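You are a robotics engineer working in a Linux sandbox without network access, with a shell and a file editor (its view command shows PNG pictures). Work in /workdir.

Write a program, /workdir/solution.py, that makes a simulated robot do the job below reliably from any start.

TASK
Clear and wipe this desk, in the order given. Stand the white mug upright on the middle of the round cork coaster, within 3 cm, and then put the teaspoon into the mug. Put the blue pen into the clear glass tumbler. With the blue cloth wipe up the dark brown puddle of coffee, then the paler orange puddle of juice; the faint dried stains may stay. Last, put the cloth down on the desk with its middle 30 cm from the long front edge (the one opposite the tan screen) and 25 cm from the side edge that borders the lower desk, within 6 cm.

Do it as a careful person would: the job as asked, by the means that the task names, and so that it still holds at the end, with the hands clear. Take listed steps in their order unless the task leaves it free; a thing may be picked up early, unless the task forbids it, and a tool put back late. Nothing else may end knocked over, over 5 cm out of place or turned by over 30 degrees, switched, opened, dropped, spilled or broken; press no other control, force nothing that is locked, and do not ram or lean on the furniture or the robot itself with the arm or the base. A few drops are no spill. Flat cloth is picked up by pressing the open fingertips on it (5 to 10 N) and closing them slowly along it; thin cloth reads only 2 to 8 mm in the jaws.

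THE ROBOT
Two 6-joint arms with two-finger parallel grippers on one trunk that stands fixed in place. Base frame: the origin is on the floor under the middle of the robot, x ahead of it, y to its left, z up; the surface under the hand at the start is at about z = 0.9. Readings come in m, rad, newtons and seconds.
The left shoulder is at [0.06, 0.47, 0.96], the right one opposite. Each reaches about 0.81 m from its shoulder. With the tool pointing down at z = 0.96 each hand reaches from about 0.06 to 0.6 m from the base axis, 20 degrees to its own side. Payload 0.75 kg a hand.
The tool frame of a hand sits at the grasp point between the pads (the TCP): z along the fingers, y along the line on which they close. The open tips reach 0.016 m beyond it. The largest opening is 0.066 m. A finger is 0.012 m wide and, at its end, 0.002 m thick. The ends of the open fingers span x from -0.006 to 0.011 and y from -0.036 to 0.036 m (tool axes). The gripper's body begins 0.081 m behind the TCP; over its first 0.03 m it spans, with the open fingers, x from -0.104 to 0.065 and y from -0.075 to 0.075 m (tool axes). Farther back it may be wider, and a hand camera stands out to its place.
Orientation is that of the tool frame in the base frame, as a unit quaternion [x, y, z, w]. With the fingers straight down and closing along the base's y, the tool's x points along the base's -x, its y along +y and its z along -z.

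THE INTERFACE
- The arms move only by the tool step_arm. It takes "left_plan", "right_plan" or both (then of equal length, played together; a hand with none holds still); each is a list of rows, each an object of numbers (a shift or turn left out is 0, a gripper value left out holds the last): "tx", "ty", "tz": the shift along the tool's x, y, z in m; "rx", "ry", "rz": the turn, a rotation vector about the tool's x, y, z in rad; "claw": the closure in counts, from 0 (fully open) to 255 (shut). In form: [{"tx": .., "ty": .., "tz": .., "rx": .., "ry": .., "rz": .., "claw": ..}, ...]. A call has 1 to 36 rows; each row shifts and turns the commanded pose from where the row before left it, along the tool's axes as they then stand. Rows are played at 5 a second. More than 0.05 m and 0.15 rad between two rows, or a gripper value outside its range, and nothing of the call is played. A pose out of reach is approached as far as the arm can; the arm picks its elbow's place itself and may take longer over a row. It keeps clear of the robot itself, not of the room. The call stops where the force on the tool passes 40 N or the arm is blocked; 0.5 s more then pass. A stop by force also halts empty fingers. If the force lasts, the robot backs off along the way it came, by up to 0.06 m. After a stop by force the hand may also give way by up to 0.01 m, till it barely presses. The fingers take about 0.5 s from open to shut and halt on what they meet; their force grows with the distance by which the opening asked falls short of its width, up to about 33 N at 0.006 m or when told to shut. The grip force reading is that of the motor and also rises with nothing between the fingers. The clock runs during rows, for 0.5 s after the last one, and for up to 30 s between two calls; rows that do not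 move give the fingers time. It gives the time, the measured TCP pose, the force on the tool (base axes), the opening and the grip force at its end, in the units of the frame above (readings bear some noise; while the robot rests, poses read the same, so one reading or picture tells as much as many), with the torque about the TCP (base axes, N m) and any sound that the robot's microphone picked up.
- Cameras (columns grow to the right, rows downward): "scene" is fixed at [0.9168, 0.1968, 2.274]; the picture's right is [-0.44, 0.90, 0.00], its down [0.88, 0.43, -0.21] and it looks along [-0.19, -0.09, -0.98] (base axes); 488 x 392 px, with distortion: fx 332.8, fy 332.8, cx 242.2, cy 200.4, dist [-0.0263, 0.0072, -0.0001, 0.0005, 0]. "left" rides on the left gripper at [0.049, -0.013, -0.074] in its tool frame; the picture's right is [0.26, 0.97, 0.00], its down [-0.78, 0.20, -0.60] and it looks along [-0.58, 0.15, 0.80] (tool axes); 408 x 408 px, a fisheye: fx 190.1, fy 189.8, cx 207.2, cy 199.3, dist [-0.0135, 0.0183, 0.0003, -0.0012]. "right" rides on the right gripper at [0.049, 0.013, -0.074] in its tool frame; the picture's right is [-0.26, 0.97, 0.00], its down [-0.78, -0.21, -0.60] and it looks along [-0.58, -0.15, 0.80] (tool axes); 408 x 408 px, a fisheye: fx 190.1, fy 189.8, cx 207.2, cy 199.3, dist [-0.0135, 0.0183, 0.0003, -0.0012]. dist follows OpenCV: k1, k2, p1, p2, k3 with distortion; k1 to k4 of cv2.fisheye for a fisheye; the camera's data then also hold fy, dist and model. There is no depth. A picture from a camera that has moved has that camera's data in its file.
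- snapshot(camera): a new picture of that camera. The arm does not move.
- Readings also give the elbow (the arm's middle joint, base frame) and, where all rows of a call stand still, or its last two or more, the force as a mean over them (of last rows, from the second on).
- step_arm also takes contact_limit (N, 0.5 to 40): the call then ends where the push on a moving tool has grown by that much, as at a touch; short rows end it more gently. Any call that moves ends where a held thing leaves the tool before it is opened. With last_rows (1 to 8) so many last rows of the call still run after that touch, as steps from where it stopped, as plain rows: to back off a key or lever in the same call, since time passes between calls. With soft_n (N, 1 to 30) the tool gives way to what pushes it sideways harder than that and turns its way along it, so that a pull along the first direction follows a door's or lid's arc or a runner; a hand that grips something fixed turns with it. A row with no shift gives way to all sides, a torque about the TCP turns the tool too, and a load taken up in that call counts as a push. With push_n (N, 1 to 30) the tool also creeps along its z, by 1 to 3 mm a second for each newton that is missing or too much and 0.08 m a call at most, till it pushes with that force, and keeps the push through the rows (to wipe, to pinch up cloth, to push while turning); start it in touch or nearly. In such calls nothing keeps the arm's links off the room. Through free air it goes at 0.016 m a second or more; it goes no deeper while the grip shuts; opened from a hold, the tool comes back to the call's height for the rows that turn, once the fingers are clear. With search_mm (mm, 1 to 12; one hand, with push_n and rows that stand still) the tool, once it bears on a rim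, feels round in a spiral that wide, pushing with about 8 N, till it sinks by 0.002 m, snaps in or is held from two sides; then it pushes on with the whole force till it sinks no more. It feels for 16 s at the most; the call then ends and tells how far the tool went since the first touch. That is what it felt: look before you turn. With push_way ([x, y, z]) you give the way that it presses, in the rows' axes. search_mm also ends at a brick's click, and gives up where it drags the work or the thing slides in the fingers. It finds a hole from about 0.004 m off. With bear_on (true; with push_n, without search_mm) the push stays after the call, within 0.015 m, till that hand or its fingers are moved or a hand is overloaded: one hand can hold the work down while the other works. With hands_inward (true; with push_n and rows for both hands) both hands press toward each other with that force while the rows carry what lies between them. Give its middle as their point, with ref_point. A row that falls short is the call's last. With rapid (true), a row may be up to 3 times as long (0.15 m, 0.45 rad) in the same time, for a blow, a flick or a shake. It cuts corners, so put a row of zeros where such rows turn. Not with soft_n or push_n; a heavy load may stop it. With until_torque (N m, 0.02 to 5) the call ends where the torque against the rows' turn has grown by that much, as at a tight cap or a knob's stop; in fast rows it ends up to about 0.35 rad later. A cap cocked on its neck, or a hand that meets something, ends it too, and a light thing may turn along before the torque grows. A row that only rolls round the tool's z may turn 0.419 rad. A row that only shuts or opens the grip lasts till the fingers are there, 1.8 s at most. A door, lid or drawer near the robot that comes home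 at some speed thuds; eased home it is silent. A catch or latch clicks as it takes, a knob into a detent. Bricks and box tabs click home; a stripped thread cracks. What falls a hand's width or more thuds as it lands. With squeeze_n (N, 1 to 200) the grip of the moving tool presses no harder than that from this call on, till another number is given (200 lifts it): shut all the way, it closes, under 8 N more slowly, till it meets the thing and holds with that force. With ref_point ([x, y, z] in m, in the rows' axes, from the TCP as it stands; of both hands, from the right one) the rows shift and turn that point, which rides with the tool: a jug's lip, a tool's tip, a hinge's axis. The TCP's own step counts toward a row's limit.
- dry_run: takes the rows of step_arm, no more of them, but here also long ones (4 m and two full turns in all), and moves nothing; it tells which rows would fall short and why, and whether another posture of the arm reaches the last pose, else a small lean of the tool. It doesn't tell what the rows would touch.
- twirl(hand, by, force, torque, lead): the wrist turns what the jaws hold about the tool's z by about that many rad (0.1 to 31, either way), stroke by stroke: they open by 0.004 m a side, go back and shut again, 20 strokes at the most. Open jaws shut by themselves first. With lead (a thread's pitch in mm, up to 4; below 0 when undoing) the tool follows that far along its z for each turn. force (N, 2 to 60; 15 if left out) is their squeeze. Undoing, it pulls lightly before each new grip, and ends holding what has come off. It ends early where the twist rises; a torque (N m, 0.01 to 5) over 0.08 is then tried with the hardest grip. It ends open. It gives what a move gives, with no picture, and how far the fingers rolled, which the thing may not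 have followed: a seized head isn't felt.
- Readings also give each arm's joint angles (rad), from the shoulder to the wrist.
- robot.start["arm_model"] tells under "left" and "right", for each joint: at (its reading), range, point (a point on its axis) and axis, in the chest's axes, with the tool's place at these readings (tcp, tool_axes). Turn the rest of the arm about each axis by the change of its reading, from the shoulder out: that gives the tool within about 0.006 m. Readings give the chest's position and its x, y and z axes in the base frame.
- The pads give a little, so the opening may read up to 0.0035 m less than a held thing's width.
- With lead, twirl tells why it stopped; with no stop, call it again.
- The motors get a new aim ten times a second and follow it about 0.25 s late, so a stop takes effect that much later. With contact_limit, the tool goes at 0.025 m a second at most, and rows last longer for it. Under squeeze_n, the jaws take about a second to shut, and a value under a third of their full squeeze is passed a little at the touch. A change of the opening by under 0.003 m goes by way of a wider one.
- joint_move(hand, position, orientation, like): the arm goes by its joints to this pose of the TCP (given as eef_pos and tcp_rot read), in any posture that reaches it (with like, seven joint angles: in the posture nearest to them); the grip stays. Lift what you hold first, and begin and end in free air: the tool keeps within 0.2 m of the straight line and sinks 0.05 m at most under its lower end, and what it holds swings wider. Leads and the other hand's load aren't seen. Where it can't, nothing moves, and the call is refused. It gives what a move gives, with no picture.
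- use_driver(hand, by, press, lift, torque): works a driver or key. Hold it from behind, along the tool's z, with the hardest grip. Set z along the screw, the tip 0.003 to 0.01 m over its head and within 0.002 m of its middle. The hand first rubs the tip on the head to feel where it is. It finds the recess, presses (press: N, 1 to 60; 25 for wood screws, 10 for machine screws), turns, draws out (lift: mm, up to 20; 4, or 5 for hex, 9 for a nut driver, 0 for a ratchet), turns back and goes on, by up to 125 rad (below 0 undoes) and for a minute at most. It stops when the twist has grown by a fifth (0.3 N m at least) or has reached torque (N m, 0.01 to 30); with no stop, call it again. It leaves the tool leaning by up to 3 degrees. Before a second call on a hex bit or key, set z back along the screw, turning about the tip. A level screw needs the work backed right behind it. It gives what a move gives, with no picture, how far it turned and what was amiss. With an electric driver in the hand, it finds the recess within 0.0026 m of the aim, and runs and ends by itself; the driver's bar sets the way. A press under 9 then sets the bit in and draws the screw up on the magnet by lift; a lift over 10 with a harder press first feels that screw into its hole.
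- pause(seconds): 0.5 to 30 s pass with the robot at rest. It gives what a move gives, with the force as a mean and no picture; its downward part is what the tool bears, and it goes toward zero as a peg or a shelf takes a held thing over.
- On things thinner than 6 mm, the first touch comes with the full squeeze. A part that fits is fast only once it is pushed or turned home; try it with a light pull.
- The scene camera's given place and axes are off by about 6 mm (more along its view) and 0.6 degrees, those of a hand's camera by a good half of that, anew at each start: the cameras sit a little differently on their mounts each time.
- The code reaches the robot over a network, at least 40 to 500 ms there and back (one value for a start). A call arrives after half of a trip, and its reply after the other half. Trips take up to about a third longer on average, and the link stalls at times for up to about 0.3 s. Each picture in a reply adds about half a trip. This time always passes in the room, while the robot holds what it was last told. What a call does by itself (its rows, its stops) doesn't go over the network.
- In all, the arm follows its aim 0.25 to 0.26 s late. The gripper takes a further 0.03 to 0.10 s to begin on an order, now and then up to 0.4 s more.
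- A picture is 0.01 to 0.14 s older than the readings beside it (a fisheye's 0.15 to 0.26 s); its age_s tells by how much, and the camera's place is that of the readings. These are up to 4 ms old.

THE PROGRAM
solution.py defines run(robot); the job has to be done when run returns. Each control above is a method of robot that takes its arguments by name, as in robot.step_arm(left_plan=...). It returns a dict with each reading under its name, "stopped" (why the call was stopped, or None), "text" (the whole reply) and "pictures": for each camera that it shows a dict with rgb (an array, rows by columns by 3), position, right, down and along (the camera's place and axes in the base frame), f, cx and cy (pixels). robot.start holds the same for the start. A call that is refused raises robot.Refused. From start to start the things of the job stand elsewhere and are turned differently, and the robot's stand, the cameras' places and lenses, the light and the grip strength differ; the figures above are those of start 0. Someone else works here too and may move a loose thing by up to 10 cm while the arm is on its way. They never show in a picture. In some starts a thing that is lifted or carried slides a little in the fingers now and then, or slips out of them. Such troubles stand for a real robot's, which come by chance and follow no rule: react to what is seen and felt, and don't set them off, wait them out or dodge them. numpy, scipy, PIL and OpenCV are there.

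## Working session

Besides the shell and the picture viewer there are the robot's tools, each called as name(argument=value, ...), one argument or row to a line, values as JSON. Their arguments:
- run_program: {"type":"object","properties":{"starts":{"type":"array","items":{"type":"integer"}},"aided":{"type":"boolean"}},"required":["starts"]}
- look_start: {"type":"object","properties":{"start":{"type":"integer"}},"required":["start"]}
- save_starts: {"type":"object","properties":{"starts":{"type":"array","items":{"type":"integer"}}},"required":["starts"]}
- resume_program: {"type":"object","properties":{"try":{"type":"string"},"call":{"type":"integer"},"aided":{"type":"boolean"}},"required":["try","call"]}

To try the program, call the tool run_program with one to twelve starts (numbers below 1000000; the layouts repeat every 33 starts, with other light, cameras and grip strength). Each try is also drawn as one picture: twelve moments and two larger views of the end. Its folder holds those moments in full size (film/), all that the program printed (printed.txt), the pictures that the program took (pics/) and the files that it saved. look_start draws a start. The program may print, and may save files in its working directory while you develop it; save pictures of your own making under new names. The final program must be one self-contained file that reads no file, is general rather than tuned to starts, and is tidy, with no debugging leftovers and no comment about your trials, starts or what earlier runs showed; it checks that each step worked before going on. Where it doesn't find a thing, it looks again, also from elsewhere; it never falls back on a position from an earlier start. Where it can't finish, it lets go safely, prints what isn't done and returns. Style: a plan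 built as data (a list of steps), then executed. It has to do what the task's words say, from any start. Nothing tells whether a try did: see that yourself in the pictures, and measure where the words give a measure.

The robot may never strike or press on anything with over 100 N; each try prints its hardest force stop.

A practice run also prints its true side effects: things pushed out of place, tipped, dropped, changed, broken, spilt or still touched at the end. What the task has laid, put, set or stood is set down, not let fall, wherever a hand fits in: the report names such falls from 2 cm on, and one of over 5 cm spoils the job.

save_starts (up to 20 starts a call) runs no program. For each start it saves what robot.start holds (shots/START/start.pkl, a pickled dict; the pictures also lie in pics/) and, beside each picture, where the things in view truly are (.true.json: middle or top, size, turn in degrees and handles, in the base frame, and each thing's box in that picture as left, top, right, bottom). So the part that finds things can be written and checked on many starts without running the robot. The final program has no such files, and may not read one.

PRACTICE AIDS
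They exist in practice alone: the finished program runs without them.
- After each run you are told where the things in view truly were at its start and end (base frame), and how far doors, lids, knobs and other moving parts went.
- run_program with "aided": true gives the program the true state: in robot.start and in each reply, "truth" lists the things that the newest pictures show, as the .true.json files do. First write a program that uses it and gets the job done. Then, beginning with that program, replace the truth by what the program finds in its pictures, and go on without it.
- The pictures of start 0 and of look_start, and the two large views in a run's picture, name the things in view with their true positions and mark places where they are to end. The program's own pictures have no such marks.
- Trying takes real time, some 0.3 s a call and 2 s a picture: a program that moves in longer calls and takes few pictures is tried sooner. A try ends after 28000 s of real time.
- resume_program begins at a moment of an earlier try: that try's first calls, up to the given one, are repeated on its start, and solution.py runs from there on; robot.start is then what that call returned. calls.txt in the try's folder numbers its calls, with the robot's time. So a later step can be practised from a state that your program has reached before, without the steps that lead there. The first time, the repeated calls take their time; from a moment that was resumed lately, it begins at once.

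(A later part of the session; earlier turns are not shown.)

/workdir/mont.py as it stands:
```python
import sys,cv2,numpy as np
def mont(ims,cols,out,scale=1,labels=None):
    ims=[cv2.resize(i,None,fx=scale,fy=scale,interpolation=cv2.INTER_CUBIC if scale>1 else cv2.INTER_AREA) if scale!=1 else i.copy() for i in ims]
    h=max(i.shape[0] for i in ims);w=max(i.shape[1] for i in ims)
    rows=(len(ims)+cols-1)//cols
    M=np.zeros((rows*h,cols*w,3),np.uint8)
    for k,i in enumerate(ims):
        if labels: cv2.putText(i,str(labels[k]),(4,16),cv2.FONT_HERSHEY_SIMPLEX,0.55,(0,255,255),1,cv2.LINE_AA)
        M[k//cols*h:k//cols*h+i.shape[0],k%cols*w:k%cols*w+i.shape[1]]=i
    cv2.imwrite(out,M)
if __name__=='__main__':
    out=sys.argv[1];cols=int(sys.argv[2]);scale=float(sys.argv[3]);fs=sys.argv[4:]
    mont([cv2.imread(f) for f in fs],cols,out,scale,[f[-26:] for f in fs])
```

View /workdir/v/a.png

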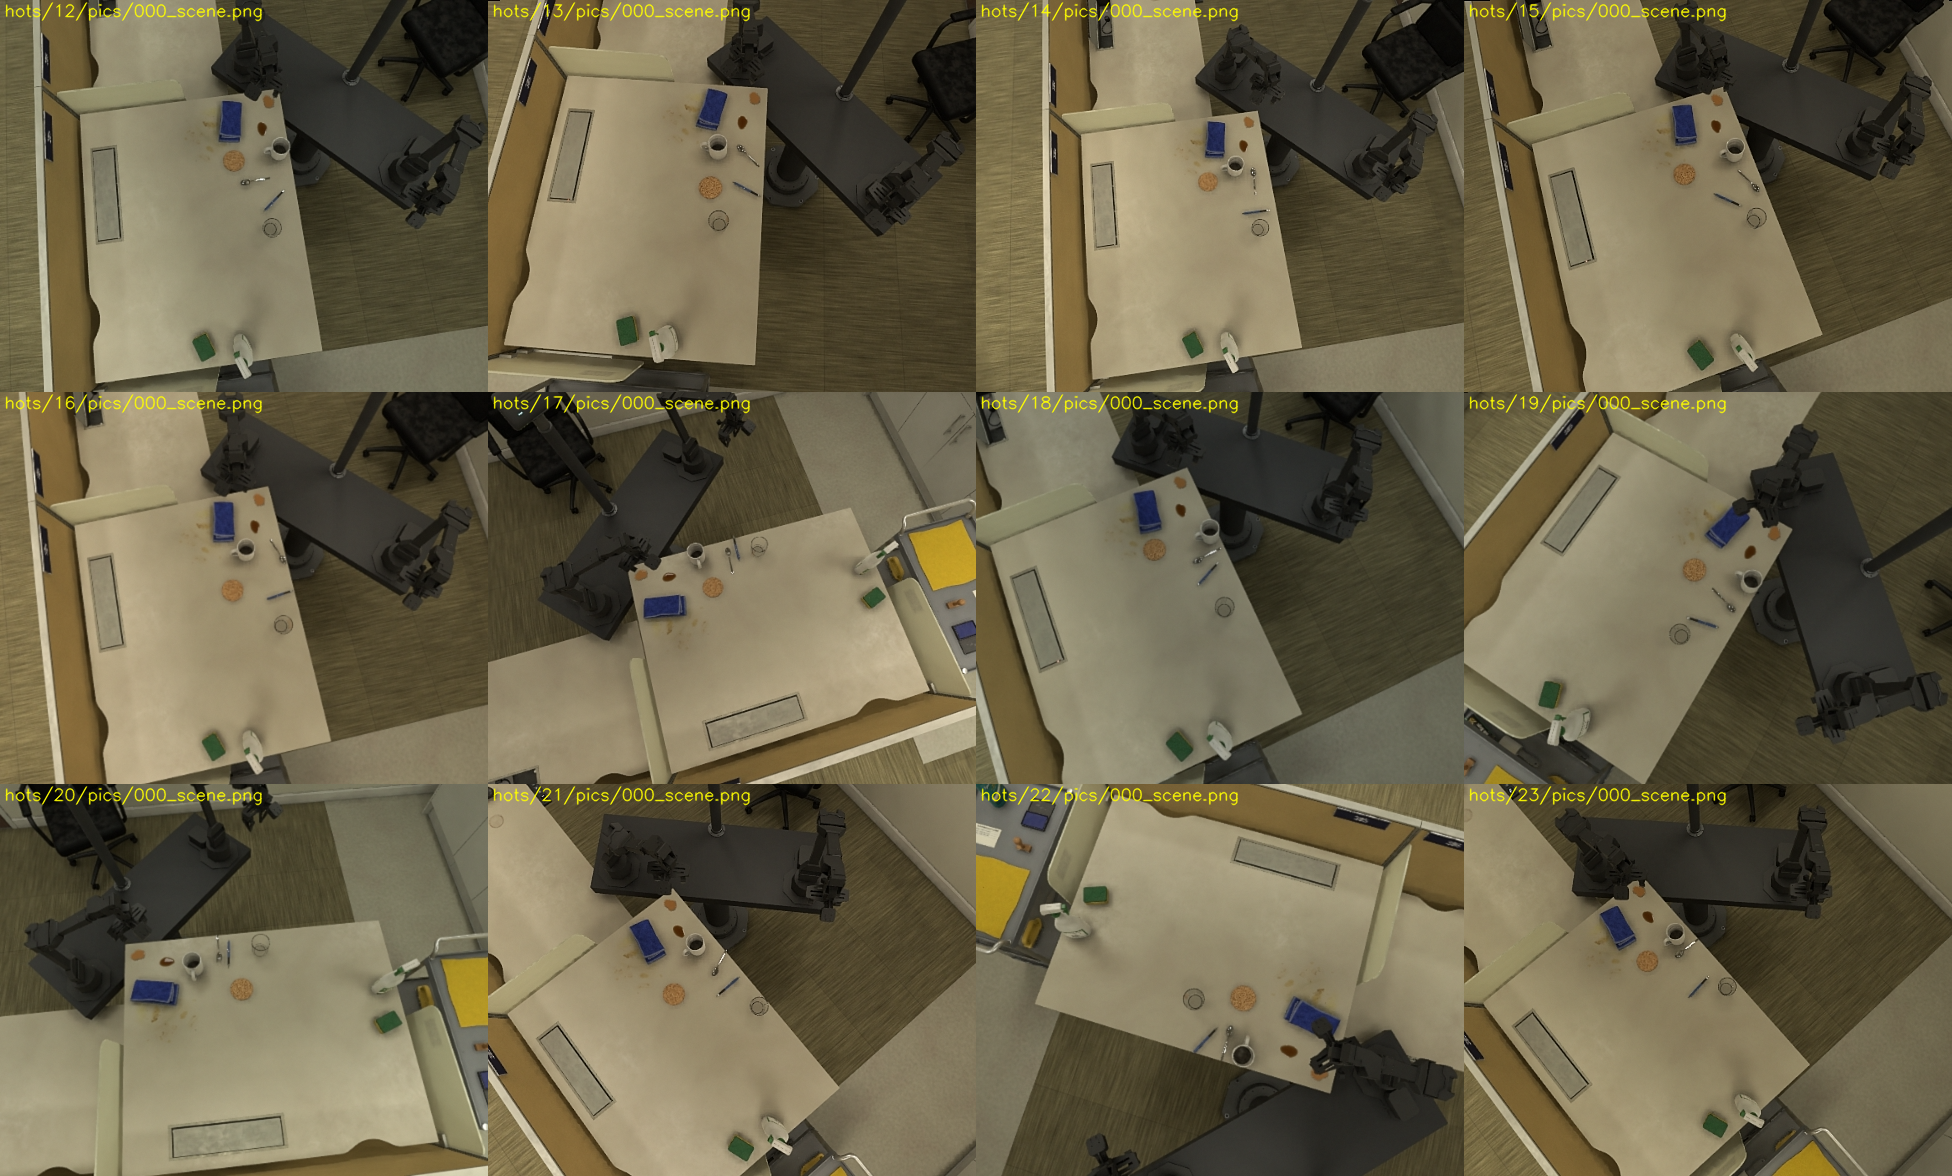

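View /workdir/v/b.png

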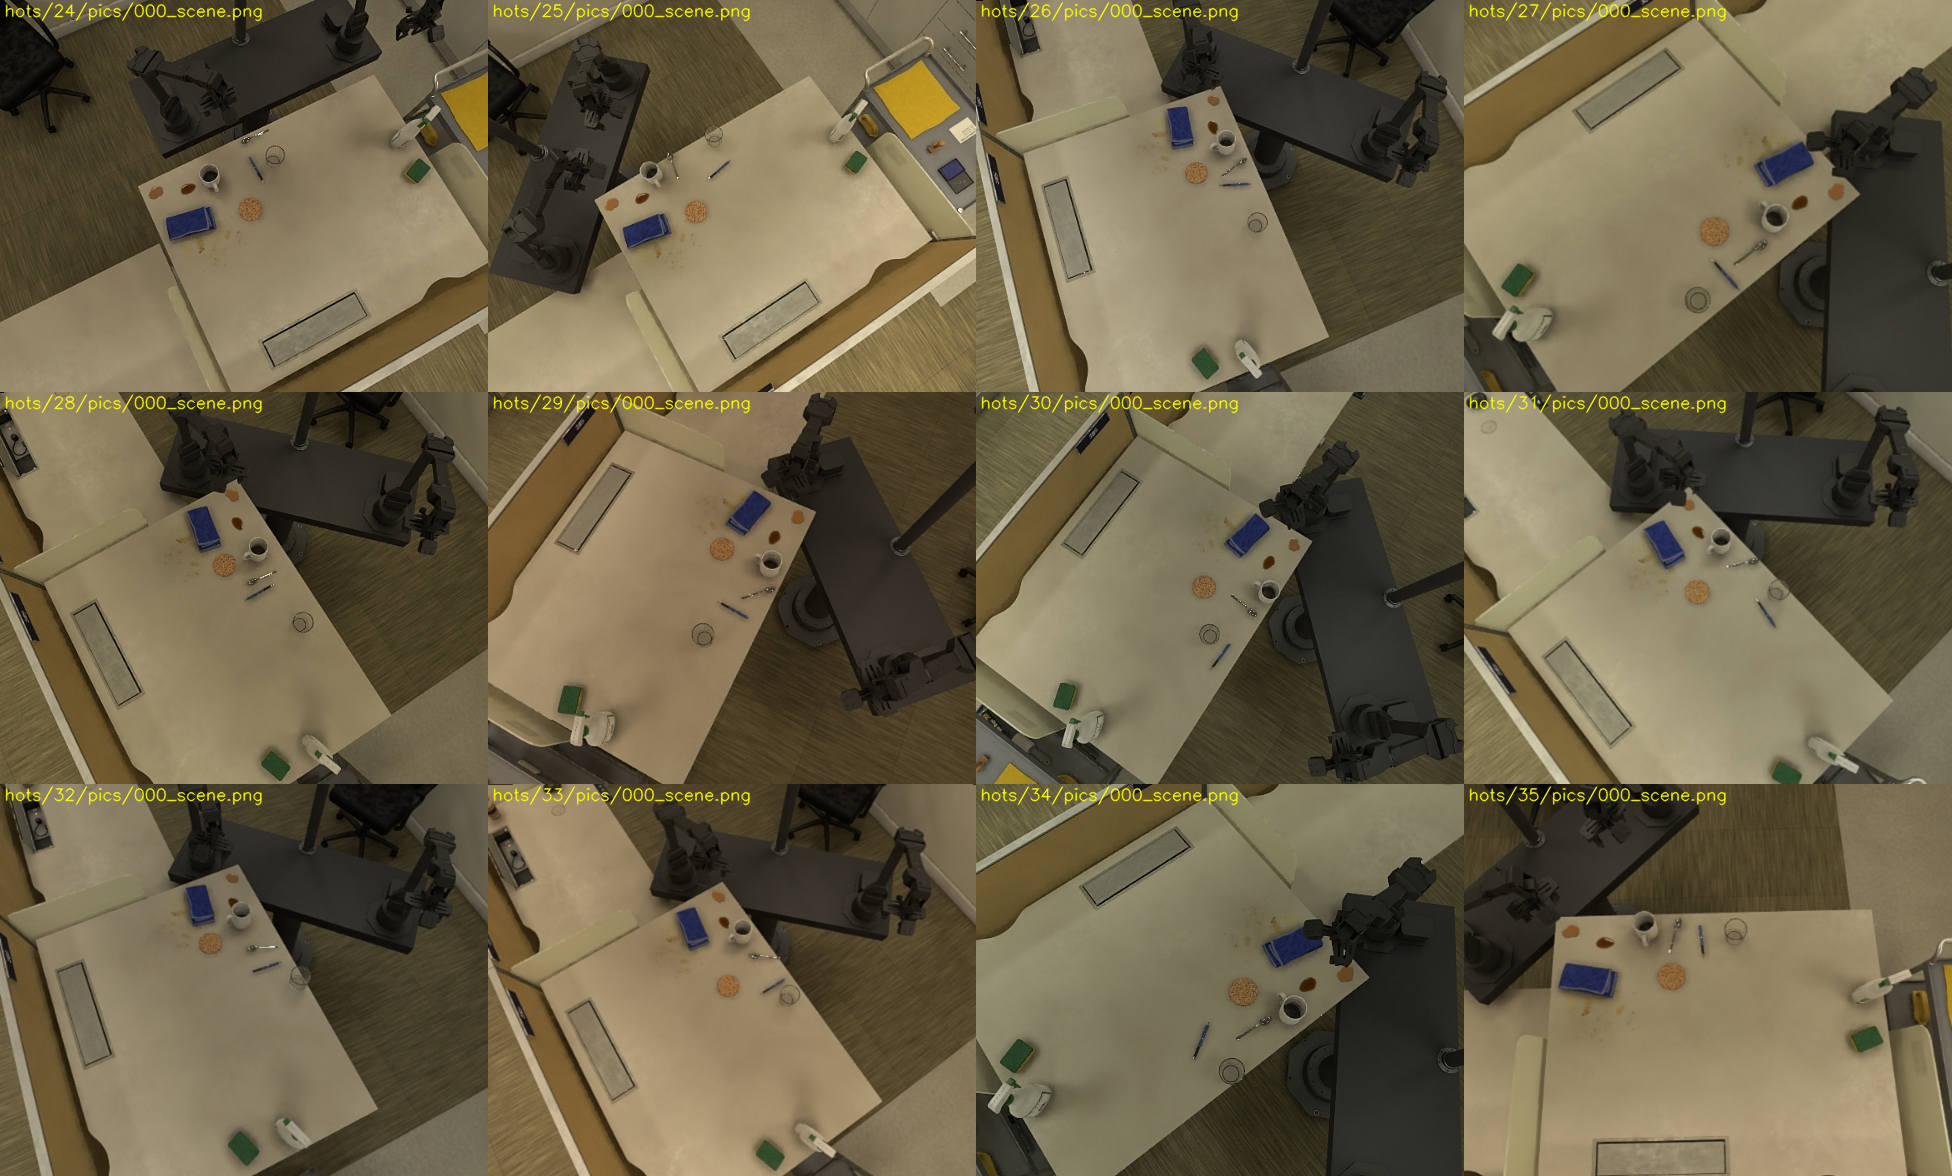

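```bash
cd /workdir; python mont.py v/a.png 3 1.6 shots/{0,1,2,7,24}/pics/000_right.png shots/9/pics/000_left.png; python - <<'E'
import cv2,numpy as np
from mont import mont
import json
ims=[]
for s in [1,11,27,34,10,9]:
    im=cv2.imread(f'shots/{s}/pics/000_scene.png')
    T=json.load(open(f'shots/{s}/pics/000_scene.true.json'))['things']
    b=np.array([t['box'] for t in T if 'box' in t]); c=((b[:,:2].min(0)+b[:,2:].max(0))//2)
    x0=max(0,c[0]-105);y0=max(0,c[1]-105)
    ims.append(im[y0:y0+210,x0:x0+210])
mont(ims,3,'v/b.png',3)
E
cat shots/24/pics/000_left.true.json; cat shots/9/pics/000_scene.true.json
```

```text
{"time_s": 0.0, "things": [{"name": "mug", "centre": [0.424, -0.451, 0.947], "size": [0.116, 0.078, 0.095], "yaw": 0.0, "tilt": 0, "foot_top_z": [0.9, 0.995], "handles": [[0.477, -0.451, 0.955]]}, {"name": "coaster", "centre": [0.601, -0.36, 0.903], "size": [0.1, 0.1, 0.006], "yaw": -30.0, "tilt": 0, "foot_top_z": [0.9, 0.906], "box": [-11, 190, -8, 202]}, {"name": "teaspoon", "centre": [0.317, -0.191, 0.907], "size": [0.14, 0.029, 0.014], "yaw": -89.0, "tilt": 0, "foot_top_z": [0.9, 0.914], "handles": [[0.317, -0.172, 0.907]]}, {"name": "pen", "centre": [0.457, -0.258, 0.905], "size": [0.142, 0.012, 0.01], "yaw": 1.0, "tilt": 0, "foot_top_z": [0.9, 0.91]}, {"name": "tumbler", "centre": [0.457, -0.174, 0.946], "size": [0.08, 0.078, 0.092], "yaw": -161.0, "tilt": 0, "foot_top_z": [0.9, 0.992], "box": [-10, 147, 4, 178]}, {"name": "blue microfibre cloth", "centre": [0.541, -0.615, 0.909], "corners": [[0.61, -0.523, 0.903], [0.514, -0.507, 0.904], [0.477, -0.692, 0.91], [0.568, -0.719, 0.905]], "top_z": 0.931, "own_corners": [[0.61, -0.523, 0.903], [0.6, -0.549, 0.925], [0.601, -0.553, 0.928], [0.61, -0.525, 0.901]], "lies_open": 0.14}, {"name": "left desk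 top", "top": [0.81, -0.15, 0.9], "size": [1.14, 0.52], "yaw": -90.0}, {"name": "spray bottle trigger", "centre": [0.633, 0.345, 1.125], "handles": [[0.635, 0.339, 1.12]], "moves": "turns", "axis": [0.94, 0.34, 0.0], "pivot": [0.631, 0.349, 1.148], "now": -0.0, "shut_open": [0.0, 20.0], "box": [105, 300, 123, 324]}, {"name": "spray bottle", "centre": [0.62, 0.38, 1.035], "size": [0.111, 0.058, 0.27], "yaw": 110.0, "tilt": 0, "foot_top_z": [0.9, 1.17], "box": [83, 223, 178, 343]}]}{"time_s": 0.0, "things": [{"name": "mug", "centre": [0.419, 0.566, 0.947], "size": [0.116, 0.078, 0.095], "yaw": 45.0, "tilt": 0, "foot_top_z": [0.9, 0.995], "handles": [[0.456, 0.604, 0.955]], "box": [268, 164, 293, 188]}, {"name": "coaster", "centre": [0.381, 0.757, 0.903], "size": [0.1, 0.1, 0.006], "yaw": -42.0, "tilt": 0, "foot_top_z": [0.9, 0.906], "box": [287, 142, 307, 159]}, {"name": "teaspoon", "centre": [0.327, 0.486, 0.907], "size": [0.14, 0.029, 0.014], "yaw": 138.0, "tilt": 0, "foot_top_z": [0.9, 0.914], "handles": [[0.341, 0.474, 0.907]], "box": [249, 168, 257, 195]}, {"name": "pen", "centre": [0.252, 0.695, 0.905], "size": [0.142, 0.012, 0.01], "yaw": -121.0, "tilt": 0, "foot_top_z": [0.9, 0.91], "box": [256, 140, 281, 149]}, {"name": "tumbler", "centre": [0.19, 0.846, 0.946], "size": [0.08, 0.078, 0.092], "yaw": -117.0, "tilt": 0, "foot_top_z": [0.9, 0.992], "box": [270, 102, 286, 125]}, {"name": "blue microfibre cloth", "centre": [0.605, 0.514, 0.909], "corners": [[0.589, 0.627, 0.903], [0.51, 0.571, 0.904], [0.614, 0.414, 0.91], [0.699, 0.459, 0.905]], "top_z": 0.931, "own_corners": [[0.589, 0.627, 0.903], [0.6, 0.602, 0.925], [0.604, 0.6, 0.928], [0.59, 0.626, 0.901]], "lies_open": 0.14, "box": [295, 190, 318, 233]}, {"name": "left desk top", "top": [0.467, 1.032, 0.9], "size":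 [1.14, 0.52], "yaw": -45.0}]}
```

View /workdir/v/a.png

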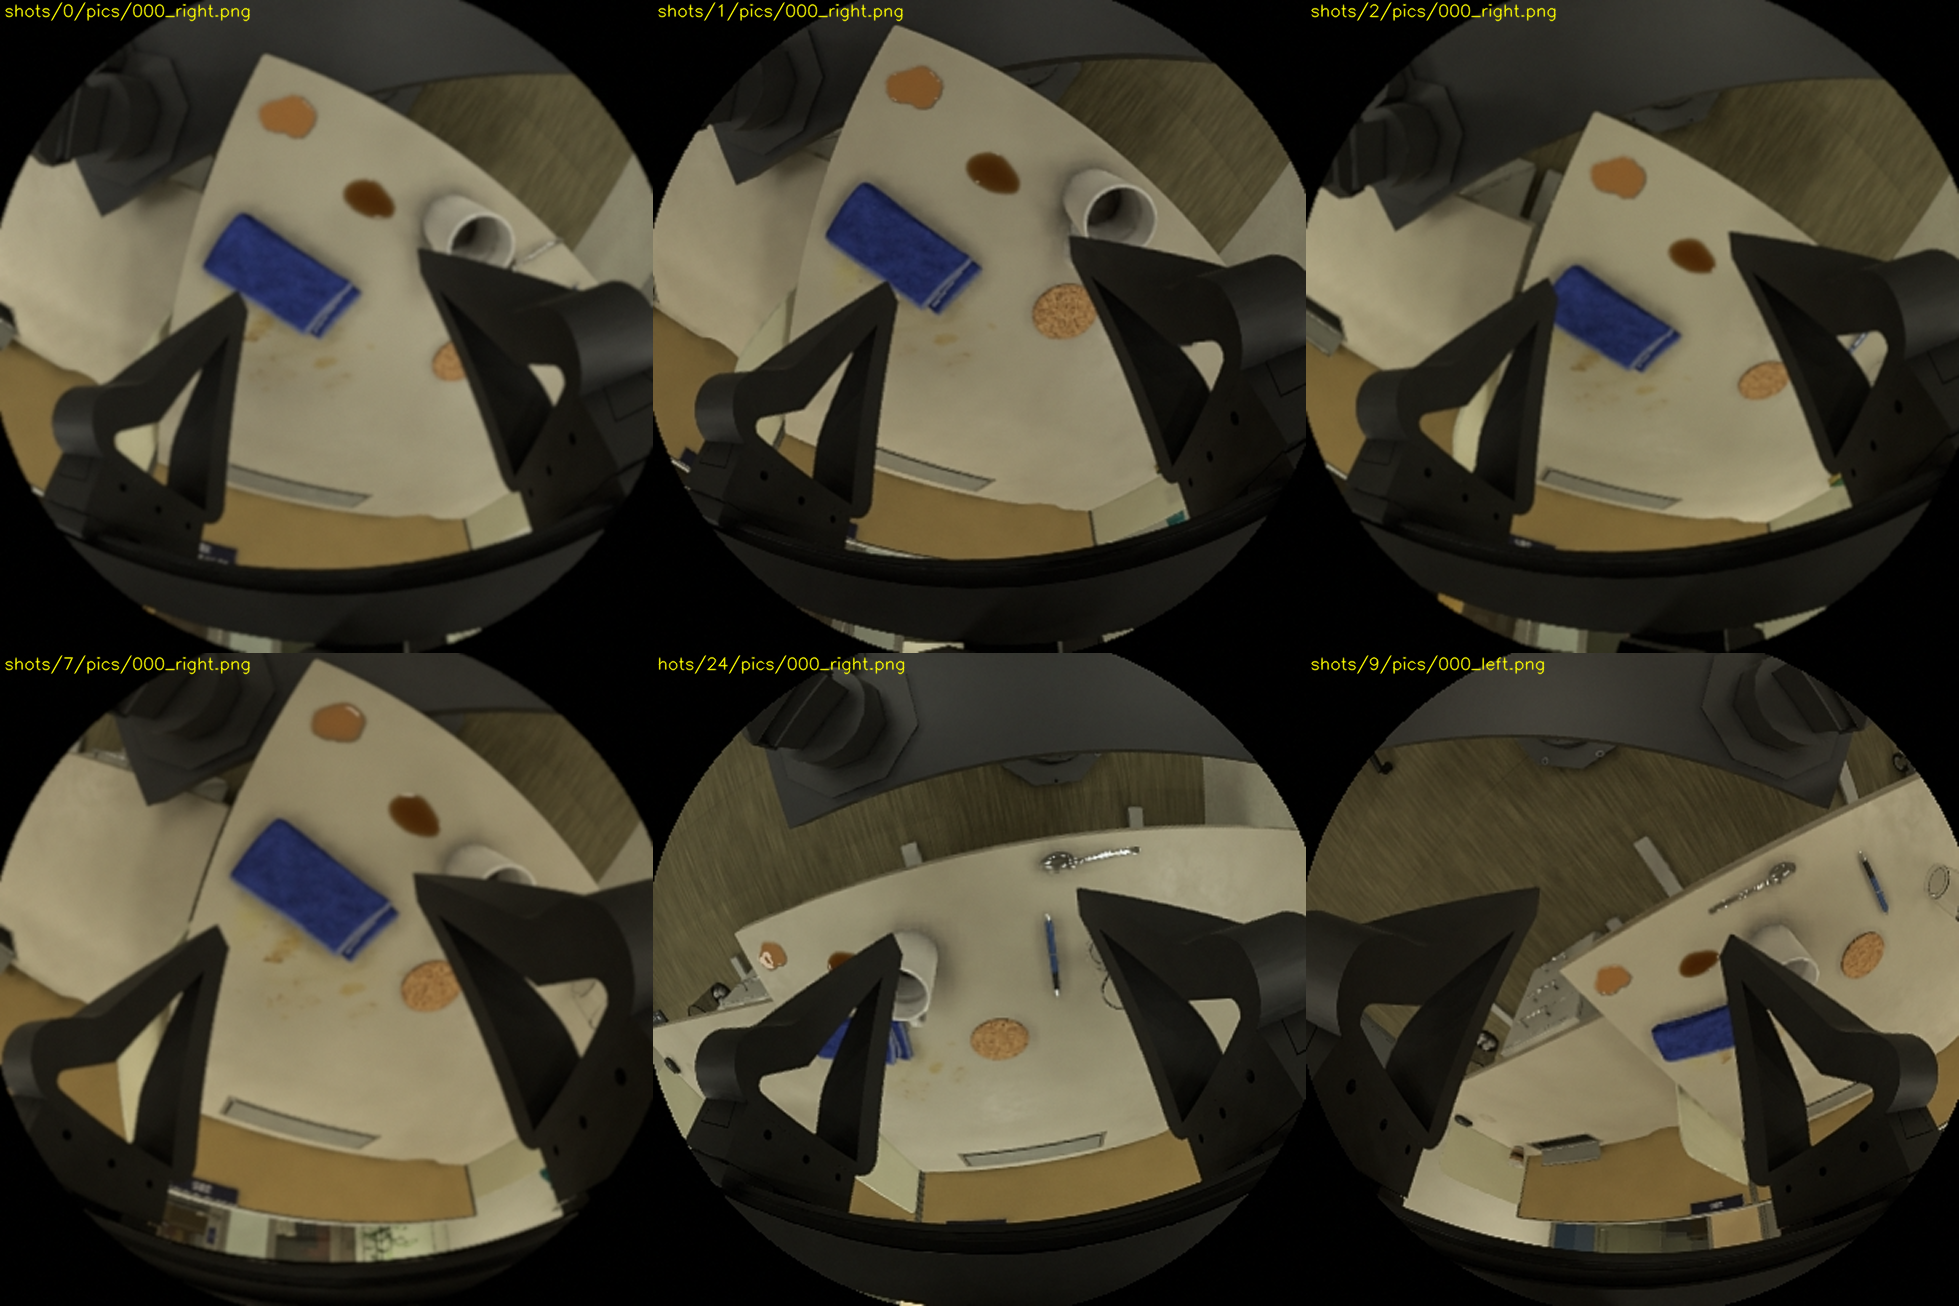

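View /workdir/v/b.png

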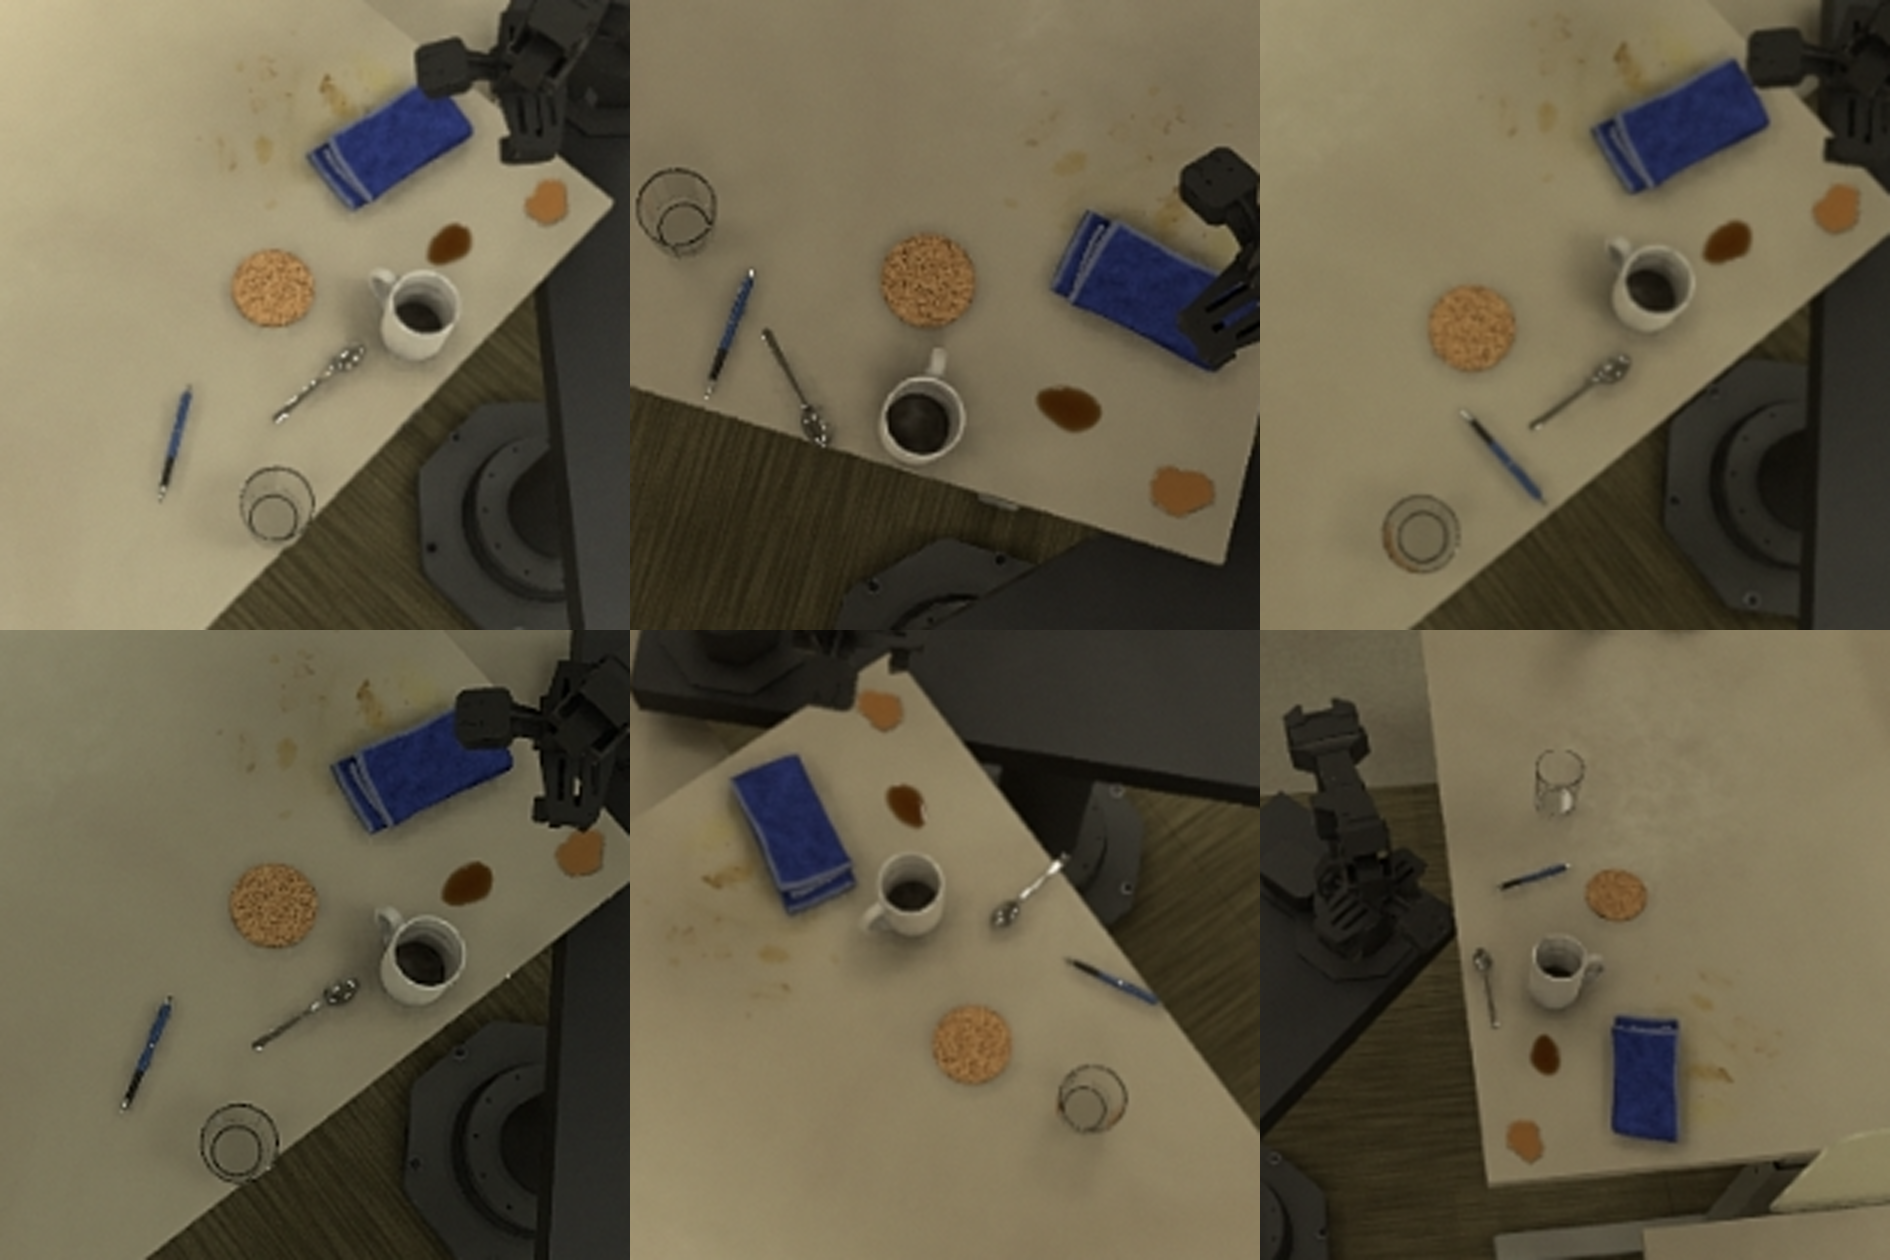

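```bash
cd /workdir; mkdir -p exp; cat > exp/base0.py <<'E'
import numpy as np, time, os, pickle
from scipy.spatial.transform import Rotation as Rot
np.set_printoptions(precision=4,suppress=True,linewidth=200)
def rv(R): return Rot.from_matrix(R).as_rotvec()
def mat(v): return Rot.from_rotvec(v).as_matrix()
DOWN=np.diag([-1.,1,-1])
def ori(az,tilt,roll=0): return mat([0,0,az])@mat([0,-tilt,0])@DOWN@mat([0,0,roll])
class Arm:
    def __init__(s,robot,h):
        s.r=robot;s.h=h;s.read(robot.start);s.cp,s.cR=s.p.copy(),s.R.copy()
    def read(s,o):
        s.o=o;s.p=np.array(o[s.h+'_eef_pos']);s.R=Rot.from_quat(o[s.h+'_tcp_rot']).as_matrix();s.q=np.array(o[s.h+'_joint angles']);s.F=np.array(o[s.h+'_contact_force']);s.gap=o[s.h+'_finger_gap']
    def go(s,p,R,step=0.03,claw=None,hold=0,**kw):
        p=np.array(p,float);w=rv(s.cR.T@R)
        n=int(max(1,np.ceil(np.linalg.norm(p-s.cp)/step),np.ceil(np.linalg.norm(w)/0.12)))
        rows=[];d=(p-s.cp)/n;Rc=s.cR
        for i in range(n):
            t=Rc.T@d; rows.append(dict(tx=t[0],ty=t[1],tz=t[2],rx=w[0]/n,ry=w[1]/n,rz=w[2]/n)); Rc=Rc@mat(w/n)
            rows[-1]={k:float(v) for k,v in rows[-1].items()}
            if claw is not None: rows[-1]['claw']=claw
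        rows+=[{'tx':0.0}]*hold
        for k in range(0,len(rows),36):
            t0=time.time()
            o=s.r.step_arm(**{s.h+'_plan':rows[k:k+36]},**kw)
        s.cp,s.cR=p,R;s.read(o)
        print(f"t={o['t']} n={len(rows)} wall={time.time()-t0:.1f} cmd",p,'err mm',np.round((s.p-p)*1e3,1),'deg',np.round(np.degrees(rv(s.R@R.T)),1),'F',s.F,'q',s.q,'gap',s.gap,o['stopped'],list(o.get('pictures',{})))
        return o
E
cat exp/base0.py > solution.py; cat >> solution.py <<'E'
def run(robot):
    print(os.getcwd(), os.listdir('.'), [a for a in dir(robot) if not a.startswith('__')])
    A=Arm(robot,'right')
    o=A.go(A.cp,A.cR); print(o['text']); print(o.keys())
    A.go(A.cp,A.cR)
    A.go(A.cp,A.cR)
    az=0.8
    A.go([0.4,-0.15,1.12],ori(az,0))
    A.go([0.4,-0.15,1.12],ori(az,0),hold=5)
    robot.snapshot(camera='right')
    for i in range(3): A.go(A.cp+[0,0,0.003],A.cR)
    for i in range(3): A.go(A.cp+[0,0,-0.003],A.cR)
    for i in range(4): A.go(A.cp+[0.002,-0.002,0],A.cR)
    for i in range(4): A.go(A.cp+[-0.002,0.002,0],A.cR)
    A.go([0.55,-0.05,1.05],ori(az,0.7))
    o=robot.snapshot(camera='right'); print(o['text'])
    robot.snapshot(camera='scene')
    A.go([0.55,-0.05,1.1],ori(az,1.2,1.5))
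    robot.snapshot(camera='right')
    A.go([0.55,-0.05,1.1],ori(az,1.2,3.0))
    robot.snapshot(camera='right')
    robot.snapshot(camera='scene')
    robot.snapshot(camera='left')
    print(robot.dry_run(right_plan=[{'tz':0.3}])['text'])
    o=A.go([0.75,0.1,1.1],ori(az,1.2,3.0)); print(o['text'])
    A.go([0.55,-0.05,1.1],ori(az,1.2,3.0))
    A.go([0.55,-0.05,1.1],ori(az,1.2,3.0),claw=128,hold=3)
    robot.snapshot(camera='right')
    o=A.go([0.55,-0.05,1.1],ori(az,1.2,3.0),claw=255,hold=3); print(o['text'])
    robot.snapshot(camera='right')
E
```

```text
(no output)
```

run_program(
  starts=[0],
  aided=true,
)

```text
start 0: the program ran to its end; ended at 46 s after 36 calls; force stops 0; side effects: none; picture: runs/003_start0/film.png
truly, at the start (base frame, m): mug middle [0.38, -0.101, 0.947], turned -45.0 degrees; coaster middle [0.61, -0.099, 0.903], turned -141.0 degrees; teaspoon middle [0.443, 0.03, 0.907], turned -83.0 degrees; pen middle [0.57, 0.092, 0.905], turned -45.0 degrees; tumbler middle [0.616, 0.161, 0.946], turned -164.0 degrees; blue microfibre cloth middle [0.372, -0.322, 0.909], its own corners [[0.486, -0.306, 0.903], [0.461, -0.317, 0.925], [0.458, -0.321, 0.928], [0.485, -0.307, 0.901]], 14% lying open; left desk top top [0.891, -0.184, 0.9], turned -135.0 degrees
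truly, at the end (base frame, m): mug middle [0.38, -0.101, 0.947], turned -45.0 degrees; coaster middle [0.61, -0.099, 0.903], turned -141.0 degrees; teaspoon middle [0.443, 0.03, 0.907], turned -83.0 degrees; pen middle [0.57, 0.092, 0.905], turned -45.0 degrees; tumbler middle [0.616, 0.161, 0.946], turned -164.0 degrees; blue microfibre cloth middle [0.372, -0.322, 0.909], its own corners [[0.486, -0.306, 0.903], [0.461, -0.317, 0.925], [0.458, -0.321, 0.928], [0.485, -0.307, 0.901]], 14% lying open; left desk top top [0.891, -0.184, 0.9], turned -135.0 degrees
ll=1.7 cmd [0.75 0.1  1.1 ] err mm [-115.8  -84.3   -5.4] deg [-0.2  0.7  0.3] F [-13.6  -9.1  -1.9] q [0.668 0.976 0.    0.291 0.201 0.698 2.801] gap 0.0663 None []
t: 38.5
left_eef_pos: [0.3, 0.4699, 1.158]
left_tcp_rot: [0.001, 1.0, -0.001, -0.003]
left_contact_force: [0.0, 0.1, -0.6]
left_moment: [0.02, -0.02, 0.01]
left_finger_gap: 0.0662
left_grip_force: 0.0
left_joint angles: [-0.002, -0.337, 0.0, 1.587, 0.002, 1.901, -0.003]
left_elbow: [0.0173, 0.4678, 1.2626]
right_eef_pos: [0.6342, 0.0157, 1.0946]
right_tcp_rot: [0.738, 0.376, 0.529, -0.185]
right_contact_force: [-13.6, -9.1, -1.9]
right_moment: [0.15, -0.05, 0.06]
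right_finger_gap: 0.0663
right_grip_force: 0.0
right_joint angles: [0.668, 0.976, 0.0, 0.291, 0.201, 0.698, 2.801]
right_elbow: [0.2808, -0.2943, 1.0809]
right hand out of reach, approached as far as the arm can: row 4 (row 4: the arm is stretched; short by 0.005 m and 0.0 rad)
right joints allow a turn about the tool's z of: [0.175, -5.76]
chest position: [0.0002, -0.0, 0.9601]
chest axes: [[1.0, 0.0, 0.0], [0.0, 1.0, 0.0], [0.0, 0.0, 1.0]]
t=41.3 n=9 wall=4.0 cmd [ 0.55 -0.05  1.1 ] err mm [-110.8  -84.1  -10.4] deg [-0.5  1.   0.1] F [12.   8.1  0.3] q [ 0.681 -0.068  0.     1.972  1.1    0.127  1.862] gap 0.0663 None []
t=43.2 n=4 wall=2.7 cmd [ 0.55 -0.05  1.1 ] err mm [-112.4  -85.   -10.1] deg [-0.4  1.1  0.1] F [12.6  7.4  0.2] q [ 0.681 -0.073  0.     1.979  1.107  0.127  1.859] gap 0.0332 None []
t=45.6 n=4 wall=1.7 cmd [ 0.55 -0.05  1.1 ] err mm [-112.8  -85.1  -10.1] deg [-0.4  1.1  0.1] F [10.1  7.9  0.2] q [ 0.681 -0.075  0.     1.979  1.108  0.127  1.859] gap 0.0 None []
t: 45.6
left_eef_pos: [0.2999, 0.4698, 1.158]
left_tcp_rot: [0.001, 1.0, -0.001, -0.003]
left_contact_force: [-0.1, 0.2, 0.4]
left_mean force: [0.03, -0.01, 0.21]
left_moment: [0.02, 0.03, -0.01]
left_finger_gap: 0.0662
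left_grip_force: 0.0
left_joint angles: [-0.002, -0.337, 0.0, 1.587, 0.002, 1.901, -0.003]
left_elbow: [0.0173, 0.4678, 1.2626]
right_eef_pos: [0.4372, -0.1351, 1.0899]
right_tcp_rot: [0.741, 0.375, 0.526, -0.184]
right_contact_force: [10.1, 7.9, 0.2]
right_mean force: [10.55, 6.99, -0.39]
right_moment: [-0.09, 0.01, 0.19]
right_finger_gap: 0.0
right_grip_force: 25.9
right_joint angles: [0.681, -0.075, 0.0, 1.979, 1.108, 0.127, 1.859]
right_elbow: [0.0901, -0.447, 1.2649]
right joints allow a turn about the tool's z of: [1.222, -5.061]
chest position: [0.0002, -0.0, 0.9601]
chest axes: [[1.0, 0.0, 0.0], [0.0, 1.0, 0.0], [0.0, 0.0, 1.0]]
```

```bash
cd /workdir; ls runs/003_start0 runs/003_start0/pics; grep -v "^left\|^chest" runs/003_start0/printed.txt | cut -c1-260 | head -70
```

```text
runs/003_start0:
calls.txt
film
film.png
pics
printed.txt
solution.py

runs/003_start0/pics:
000_left.json
000_left.png
000_right.json
000_right.png
000_scene.json
000_scene.png
007_right.json
007_right.png
026_right.json
026_right.png
027_scene.json
027_scene.png
029_right.json
029_right.png
032_right.json
032_right.png
033_scene.json
033_scene.png
034_left.json
034_left.png
040_right.json
040_right.png
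042_right.json
042_right.png
/workdir/runs/003_start0 ['.link', 'solution.py', 'printed.txt', 'pics'] ['Refused', '_answer', '_n', 'start']
t=0.9 n=1 wall=1.0 cmd [ 0.2778 -0.2205  1.183 ] err mm [ 0.2  0.2 -0.1] deg [ 0.1  0.  -0. ] F [4.2 6.2 8.1] q [ 0.855 -0.003  0.     1.154 -0.003  1.997  0.853] gap 0.0663 None []
t: 0.9
right_eef_pos: [0.278, -0.2203, 1.1829]
right_tcp_rot: [-0.001, 1.0, -0.003, -0.001]
right_contact_force: [4.2, 6.2, 8.1]
right_mean force: [4.14, 5.39, 7.58]
right_moment: [-0.28, 0.15, -0.04]
right_finger_gap: 0.0663
right_grip_force: 0.0
right_joint angles: [0.855, -0.003, 0.0, 1.154, -0.003, 1.997, 0.853]
right_elbow: [0.0978, -0.4287, 1.2634]
right joints allow a turn about the tool's z of: [2.094, -3.84]
dict_keys(['stopped', 'text', 't', 'left_eef_pos', 'left_tcp_rot', 'left_contact_force', 'left_mean force', 'left_moment', 'left_finger_gap', 'left_grip_force', 'left_joint angles', 'left_elbow', 'right_eef_pos', 'right_tcp_rot', 'right_contact_force', 'right_
t=2.0 n=1 wall=0.9 cmd [ 0.2778 -0.2205  1.183 ] err mm [ 0.2  0.1 -0.2] deg [0. 0. 0.] F [3.8 5.2 7.3] q [ 0.855 -0.003  0.     1.155 -0.003  1.997  0.853] gap 0.0663 None []
t=3.1 n=1 wall=0.9 cmd [ 0.2778 -0.2205  1.183 ] err mm [ 0.2  0.1 -0.3] deg [0. 0. 0.] F [3.3 4.9 6.4] q [ 0.855 -0.003  0.     1.155 -0.002  1.997  0.853] gap 0.0663 None []
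t=5.6 n=7 wall=2.1 cmd [ 0.4  -0.15  1.12] err mm [-2.3 -0.2  2.9] deg [ 0.1  0.  -0.2] F [-11.3  -9.1  -6.5] q [ 0.757  0.483  0.     0.66   0.002  1.998 -0.04 ] gap 0.0663 None []
t=7.6 n=6 wall=2.4 cmd [ 0.4  -0.15  1.12] err mm [-1.8 -0.1  2.7] deg [ 0.3 -0.  -0.1] F [-5.4 -4.1 -2.4] q [ 0.756  0.483  0.     0.66   0.003  1.997 -0.042] gap 0.0663 None []
t=9.2 n=1 wall=1.1 cmd [ 0.4   -0.15   1.123] err mm [-1.6 -0.2  2.2] deg [ 0.4 -0.1 -0.1] F [-18.4 -15.7 -16.4] q [ 0.756  0.487  0.     0.646  0.003  2.005 -0.042] gap 0.0663 None []
t=10.3 n=1 wall=1.0 cmd [ 0.4   -0.15   1.126] err mm [-1.5 -0.3  1.7] deg [ 0.4 -0.1 -0.1] F [-17.7 -16.2 -15.6] q [ 0.756  0.496  0.     0.62   0.003  2.021 -0.042] gap 0.0663 None []
t=11.4 n=1 wall=1.0 cmd [ 0.4   -0.15   1.129] err mm [-2.1 -0.9  1.5] deg [ 0.4 -0.1 -0.1] F [-17.6 -15.7 -15.9] q [ 0.756  0.501  0.     0.599  0.003  2.037 -0.042] gap 0.0663 None []
t=12.5 n=1 wall=1.6 cmd [ 0.4   -0.15   1.126] err mm [-1.   0.   3.2] deg [ 0.4 -0.1 -0.1] F [4.2 5.6 8.7] q [ 0.756  0.504  0.     0.599  0.003  2.033 -0.042] gap 0.0663 None []
t=13.5 n=1 wall=0.9 cmd [ 0.4   -0.15   1.123] err mm [ 0.8  1.6 -4.3] deg [-0.2  0.4 -0.1] F [11.  11.8 10.5] q [ 0.754  0.506  0.     0.635  0.003  2.009 -0.042] gap 0.0663 None []
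t=14.6 n=1 wall=1.0 cmd [ 0.4  -0.15  1.12] err mm [ 1.9  2.5 -8.2] deg [-0.6  0.8 -0.1] F [16.1 15.6 12.4] q [ 0.754  0.506  0.     0.661  0.003  1.991 -0.042] gap 0.0663 None []
t=15.7 n=1 wall=0.9 cmd [ 0.402 -0.152  1.12 ] err mm [ 1.1  3.1 -8.4] deg [-0.6  0.9 -0.1] F [4.2 4.4 0.9] q [ 0.75   0.504  0.     0.663  0.003  1.991 -0.047] gap 0.0663 None []
t=16.9 n=1 wall=1.1 cmd [ 0.404 -0.154  1.12 ] err mm [ 1.6  2.2 -8.1] deg [-0.6  0.8 -0.1] F [ 2.2  2.5 -0.8] q [ 0.744  0.504  0.     0.663  0.003  1.991 -0.052] gap 0.0663 None []
t=18.0 n=1 wall=1.6 cmd [ 0.406 -0.156  1.12 ] err mm [ 1.2  2.2 -8. ] deg [-0.5  0.8 -0.3] F [-4.2 -3.1 -6.9] q [ 0.738  0.504  0.     0.663  0.003  1.991 -0.058] gap 0.0663 None []
t=19.1 n=1 wall=1.0 cmd [ 0.408 -0.158  1.12 ] err mm [ 0.9  2.4 -7.6] deg [-0.4  0.8 -0.1] F [-8.4 -6.5 -9.8] q [ 0.731  0.504  0.     0.663  0.003  1.991 -0.065] gap 0.0663 None []
t=20.1 n=1 wall=0.9 cmd [ 0.406 -0.156  1.12 ] err mm [ 2.9  0.3 -6.8] deg [-0.4  0.8 -0.1] F [ 1.9  0.5 -1.1] q [ 0.731  0.504  0.     0.66   0.003  1.993 -0.065] gap 0.0663 None []
t=21.2 n=1 wall=0.9 cmd [ 0.404 -0.154  1.12 ] err mm [ 3.4  0.3 -7.2] deg [-0.4  0.8 -0.1] F [16.  12.6 12.3] q [ 0.737  0.504  0.     0.661  0.003  1.991 -0.059] gap 0.0663 None []
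t=22.4 n=1 wall=1.0 cmd [ 0.402 -0.152  1.12 ] err mm [ 3.5  0.2 -7.3] deg [-0.4  0.8 -0.1] F [-1.5 -2.9 -5.8] q [ 0.744  0.504  0.     0.661  0.003  1.991 -0.054] gap 0.0663 None []
t=23.4 n=1 wall=2.1 cmd [ 0.4  -0.15  1.12] err mm [ 3.5  0.1 -7.3] deg [-0.4  0.8 -0. ] F [ 1.3  0.6 -1.4] q [ 0.749  0.504  0.     0.661  0.003  1.991 -0.049] gap 0.0663 None []
t=25.7 n=7 wall=2.0 cmd [ 0.55 -0.05  1.05] err mm [-2.5 -1.6  3.3] deg [-0.3  0.4  0.1] F [-5.  -3.7  1.3] q [ 0.686  0.595  0.     0.869  0.091  0.991 -0.14 ] gap 0.0663 None []
taken
t=30.4 n=14 wall=3.6 cmd [ 0.55 -0.05  1.1 ] err mm [  4.1   1.5 -21.5] deg [-1.2  1.5  0.1] F [18.4 10.1 -0.7] q [0.668 0.401 0.    1.356 0.52  0.253 0.944] gap 0.0663 None []
t=34.7 n=13 wall=3.6 cmd [ 0.55 -0.05  1.1 ] err mm [  2.6   1.8 -20.4] deg [-1.   1.7 -0. ] F [ 6.1  3.3 -3.5] q [0.67  0.398 0.    1.358 0.515 0.253 2.454] gap 0.0663 None []
right hand would fall short: row 1 (row 1: the arm is stretched; short by 0.167 m and 0.0 rad; no clear posture reaches the last pose from here)
t=38.5 n=9 wall=1.7 cmd [0.75 0.1  1.1 ] err mm [-115.8  -84.3   -5.4] deg [-0.2  0.7  0.3] F [-13.6  -9.1  -1.9] q [0.668 0.976 0.    0.291 0.201 0.698 2.801] gap 0.0663 None []
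t: 38.5
right_eef_pos: [0.6342, 0.0157, 1.0946]
right_tcp_rot: [0.738, 0.376, 0.529, -0.185]
right_contact_force: [-13.6, -9.1, -1.9]
right_moment: [0.15, -0.05, 0.06]
right_finger_gap: 0.0663
right_grip_force: 0.0
right_joint angles: [0.668, 0.976, 0.0, 0.291, 0.201, 0.698, 2.801]
right_elbow: [0.2808, -0.2943, 1.0809]
right hand out of reach, approached as far as the arm can: row 4 (row 4: the arm is stretched; short by 0.005 m and 0.0 rad)
right joints allow a turn about the tool's z of: [0.175, -5.76]
t=41.3 n=9 wall=4.0 cmd [ 0.55 -0.05  1.1 ] err mm [-110.8  -84.1  -10.4] deg [-0.5  1.   0.1] F [12.   8.1  0.3] q [ 0.681 -0.068  0.     1.972  1.1    0.127  1.862] gap 0.0663 None []
t=43.2 n=4 wall=2.7 cmd [ 0.55 -0.05  1.1 ] err mm [-112.4  -85.   -10.1] deg [-0.4  1.1  0.1] F [12.6  7.4  0.2] q [ 0.681 -0.073  0.     1.979  1.107  0.127  1.859] gap 0.0332 None []
t=45.6 n=4 wall=1.7 cmd [ 0.55 -0.05  1.1 ] err mm [-112.8  -85.1  -10.1] deg [-0.4  1.1  0.1] F [10.1  7.9  0.2] q [ 0.681 -0.075  0.     1.979  1.108  0.127  1.859] gap 0.0 None []
t: 45.6
right_eef_pos: [0.4372, -0.1351, 1.0899]
right_tcp_rot: [0.741, 0.375, 0.526, -0.184]
right_contact_force: [10.1, 7.9, 0.2]
right_mean force: [10.55, 6.99, -0.39]
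right_moment: [-0.09, 0.01, 0.19]
right_finger_gap: 0.0
right_grip_force: 25.9
right_joint angles: [0.681, -0.075, 0.0, 1.979, 1.108, 0.127, 1.859]
right_elbow: [0.0901, -0.447, 1.2649]
right joints allow a turn about the tool's z of: [1.222, -5.061]
```

```bash
cd /workdir; P=runs/003_start0/pics; python mont.py v/a.png 4 1.0 $P/007_right.png $P/026_right.png $P/029_right.png $P/032_right.png $P/040_right.png $P/042_right.png $P/027_scene.png $P/033_scene.png; cat runs/003_start0/calls.txt | head -12 | cut -c1-200; ls runs/003_start0/film
```

```text
1 0.9 s step_arm
2 2.0 s step_arm
3 3.1 s step_arm
4 5.6 s step_arm
5 7.6 s step_arm
6 8.0 s snapshot
7 9.2 s step_arm
8 10.3 s step_arm
9 11.4 s step_arm
10 12.5 s step_arm
11 13.5 s step_arm
12 14.6 s step_arm
00_0s.png
01_6s.png
02_11s.png
03_11s.png
04_17s.png
05_22s.png
06_27s.png
07_35s.png
08_36s.png
09_36s.png
10_41s.png
11_46s.png
```

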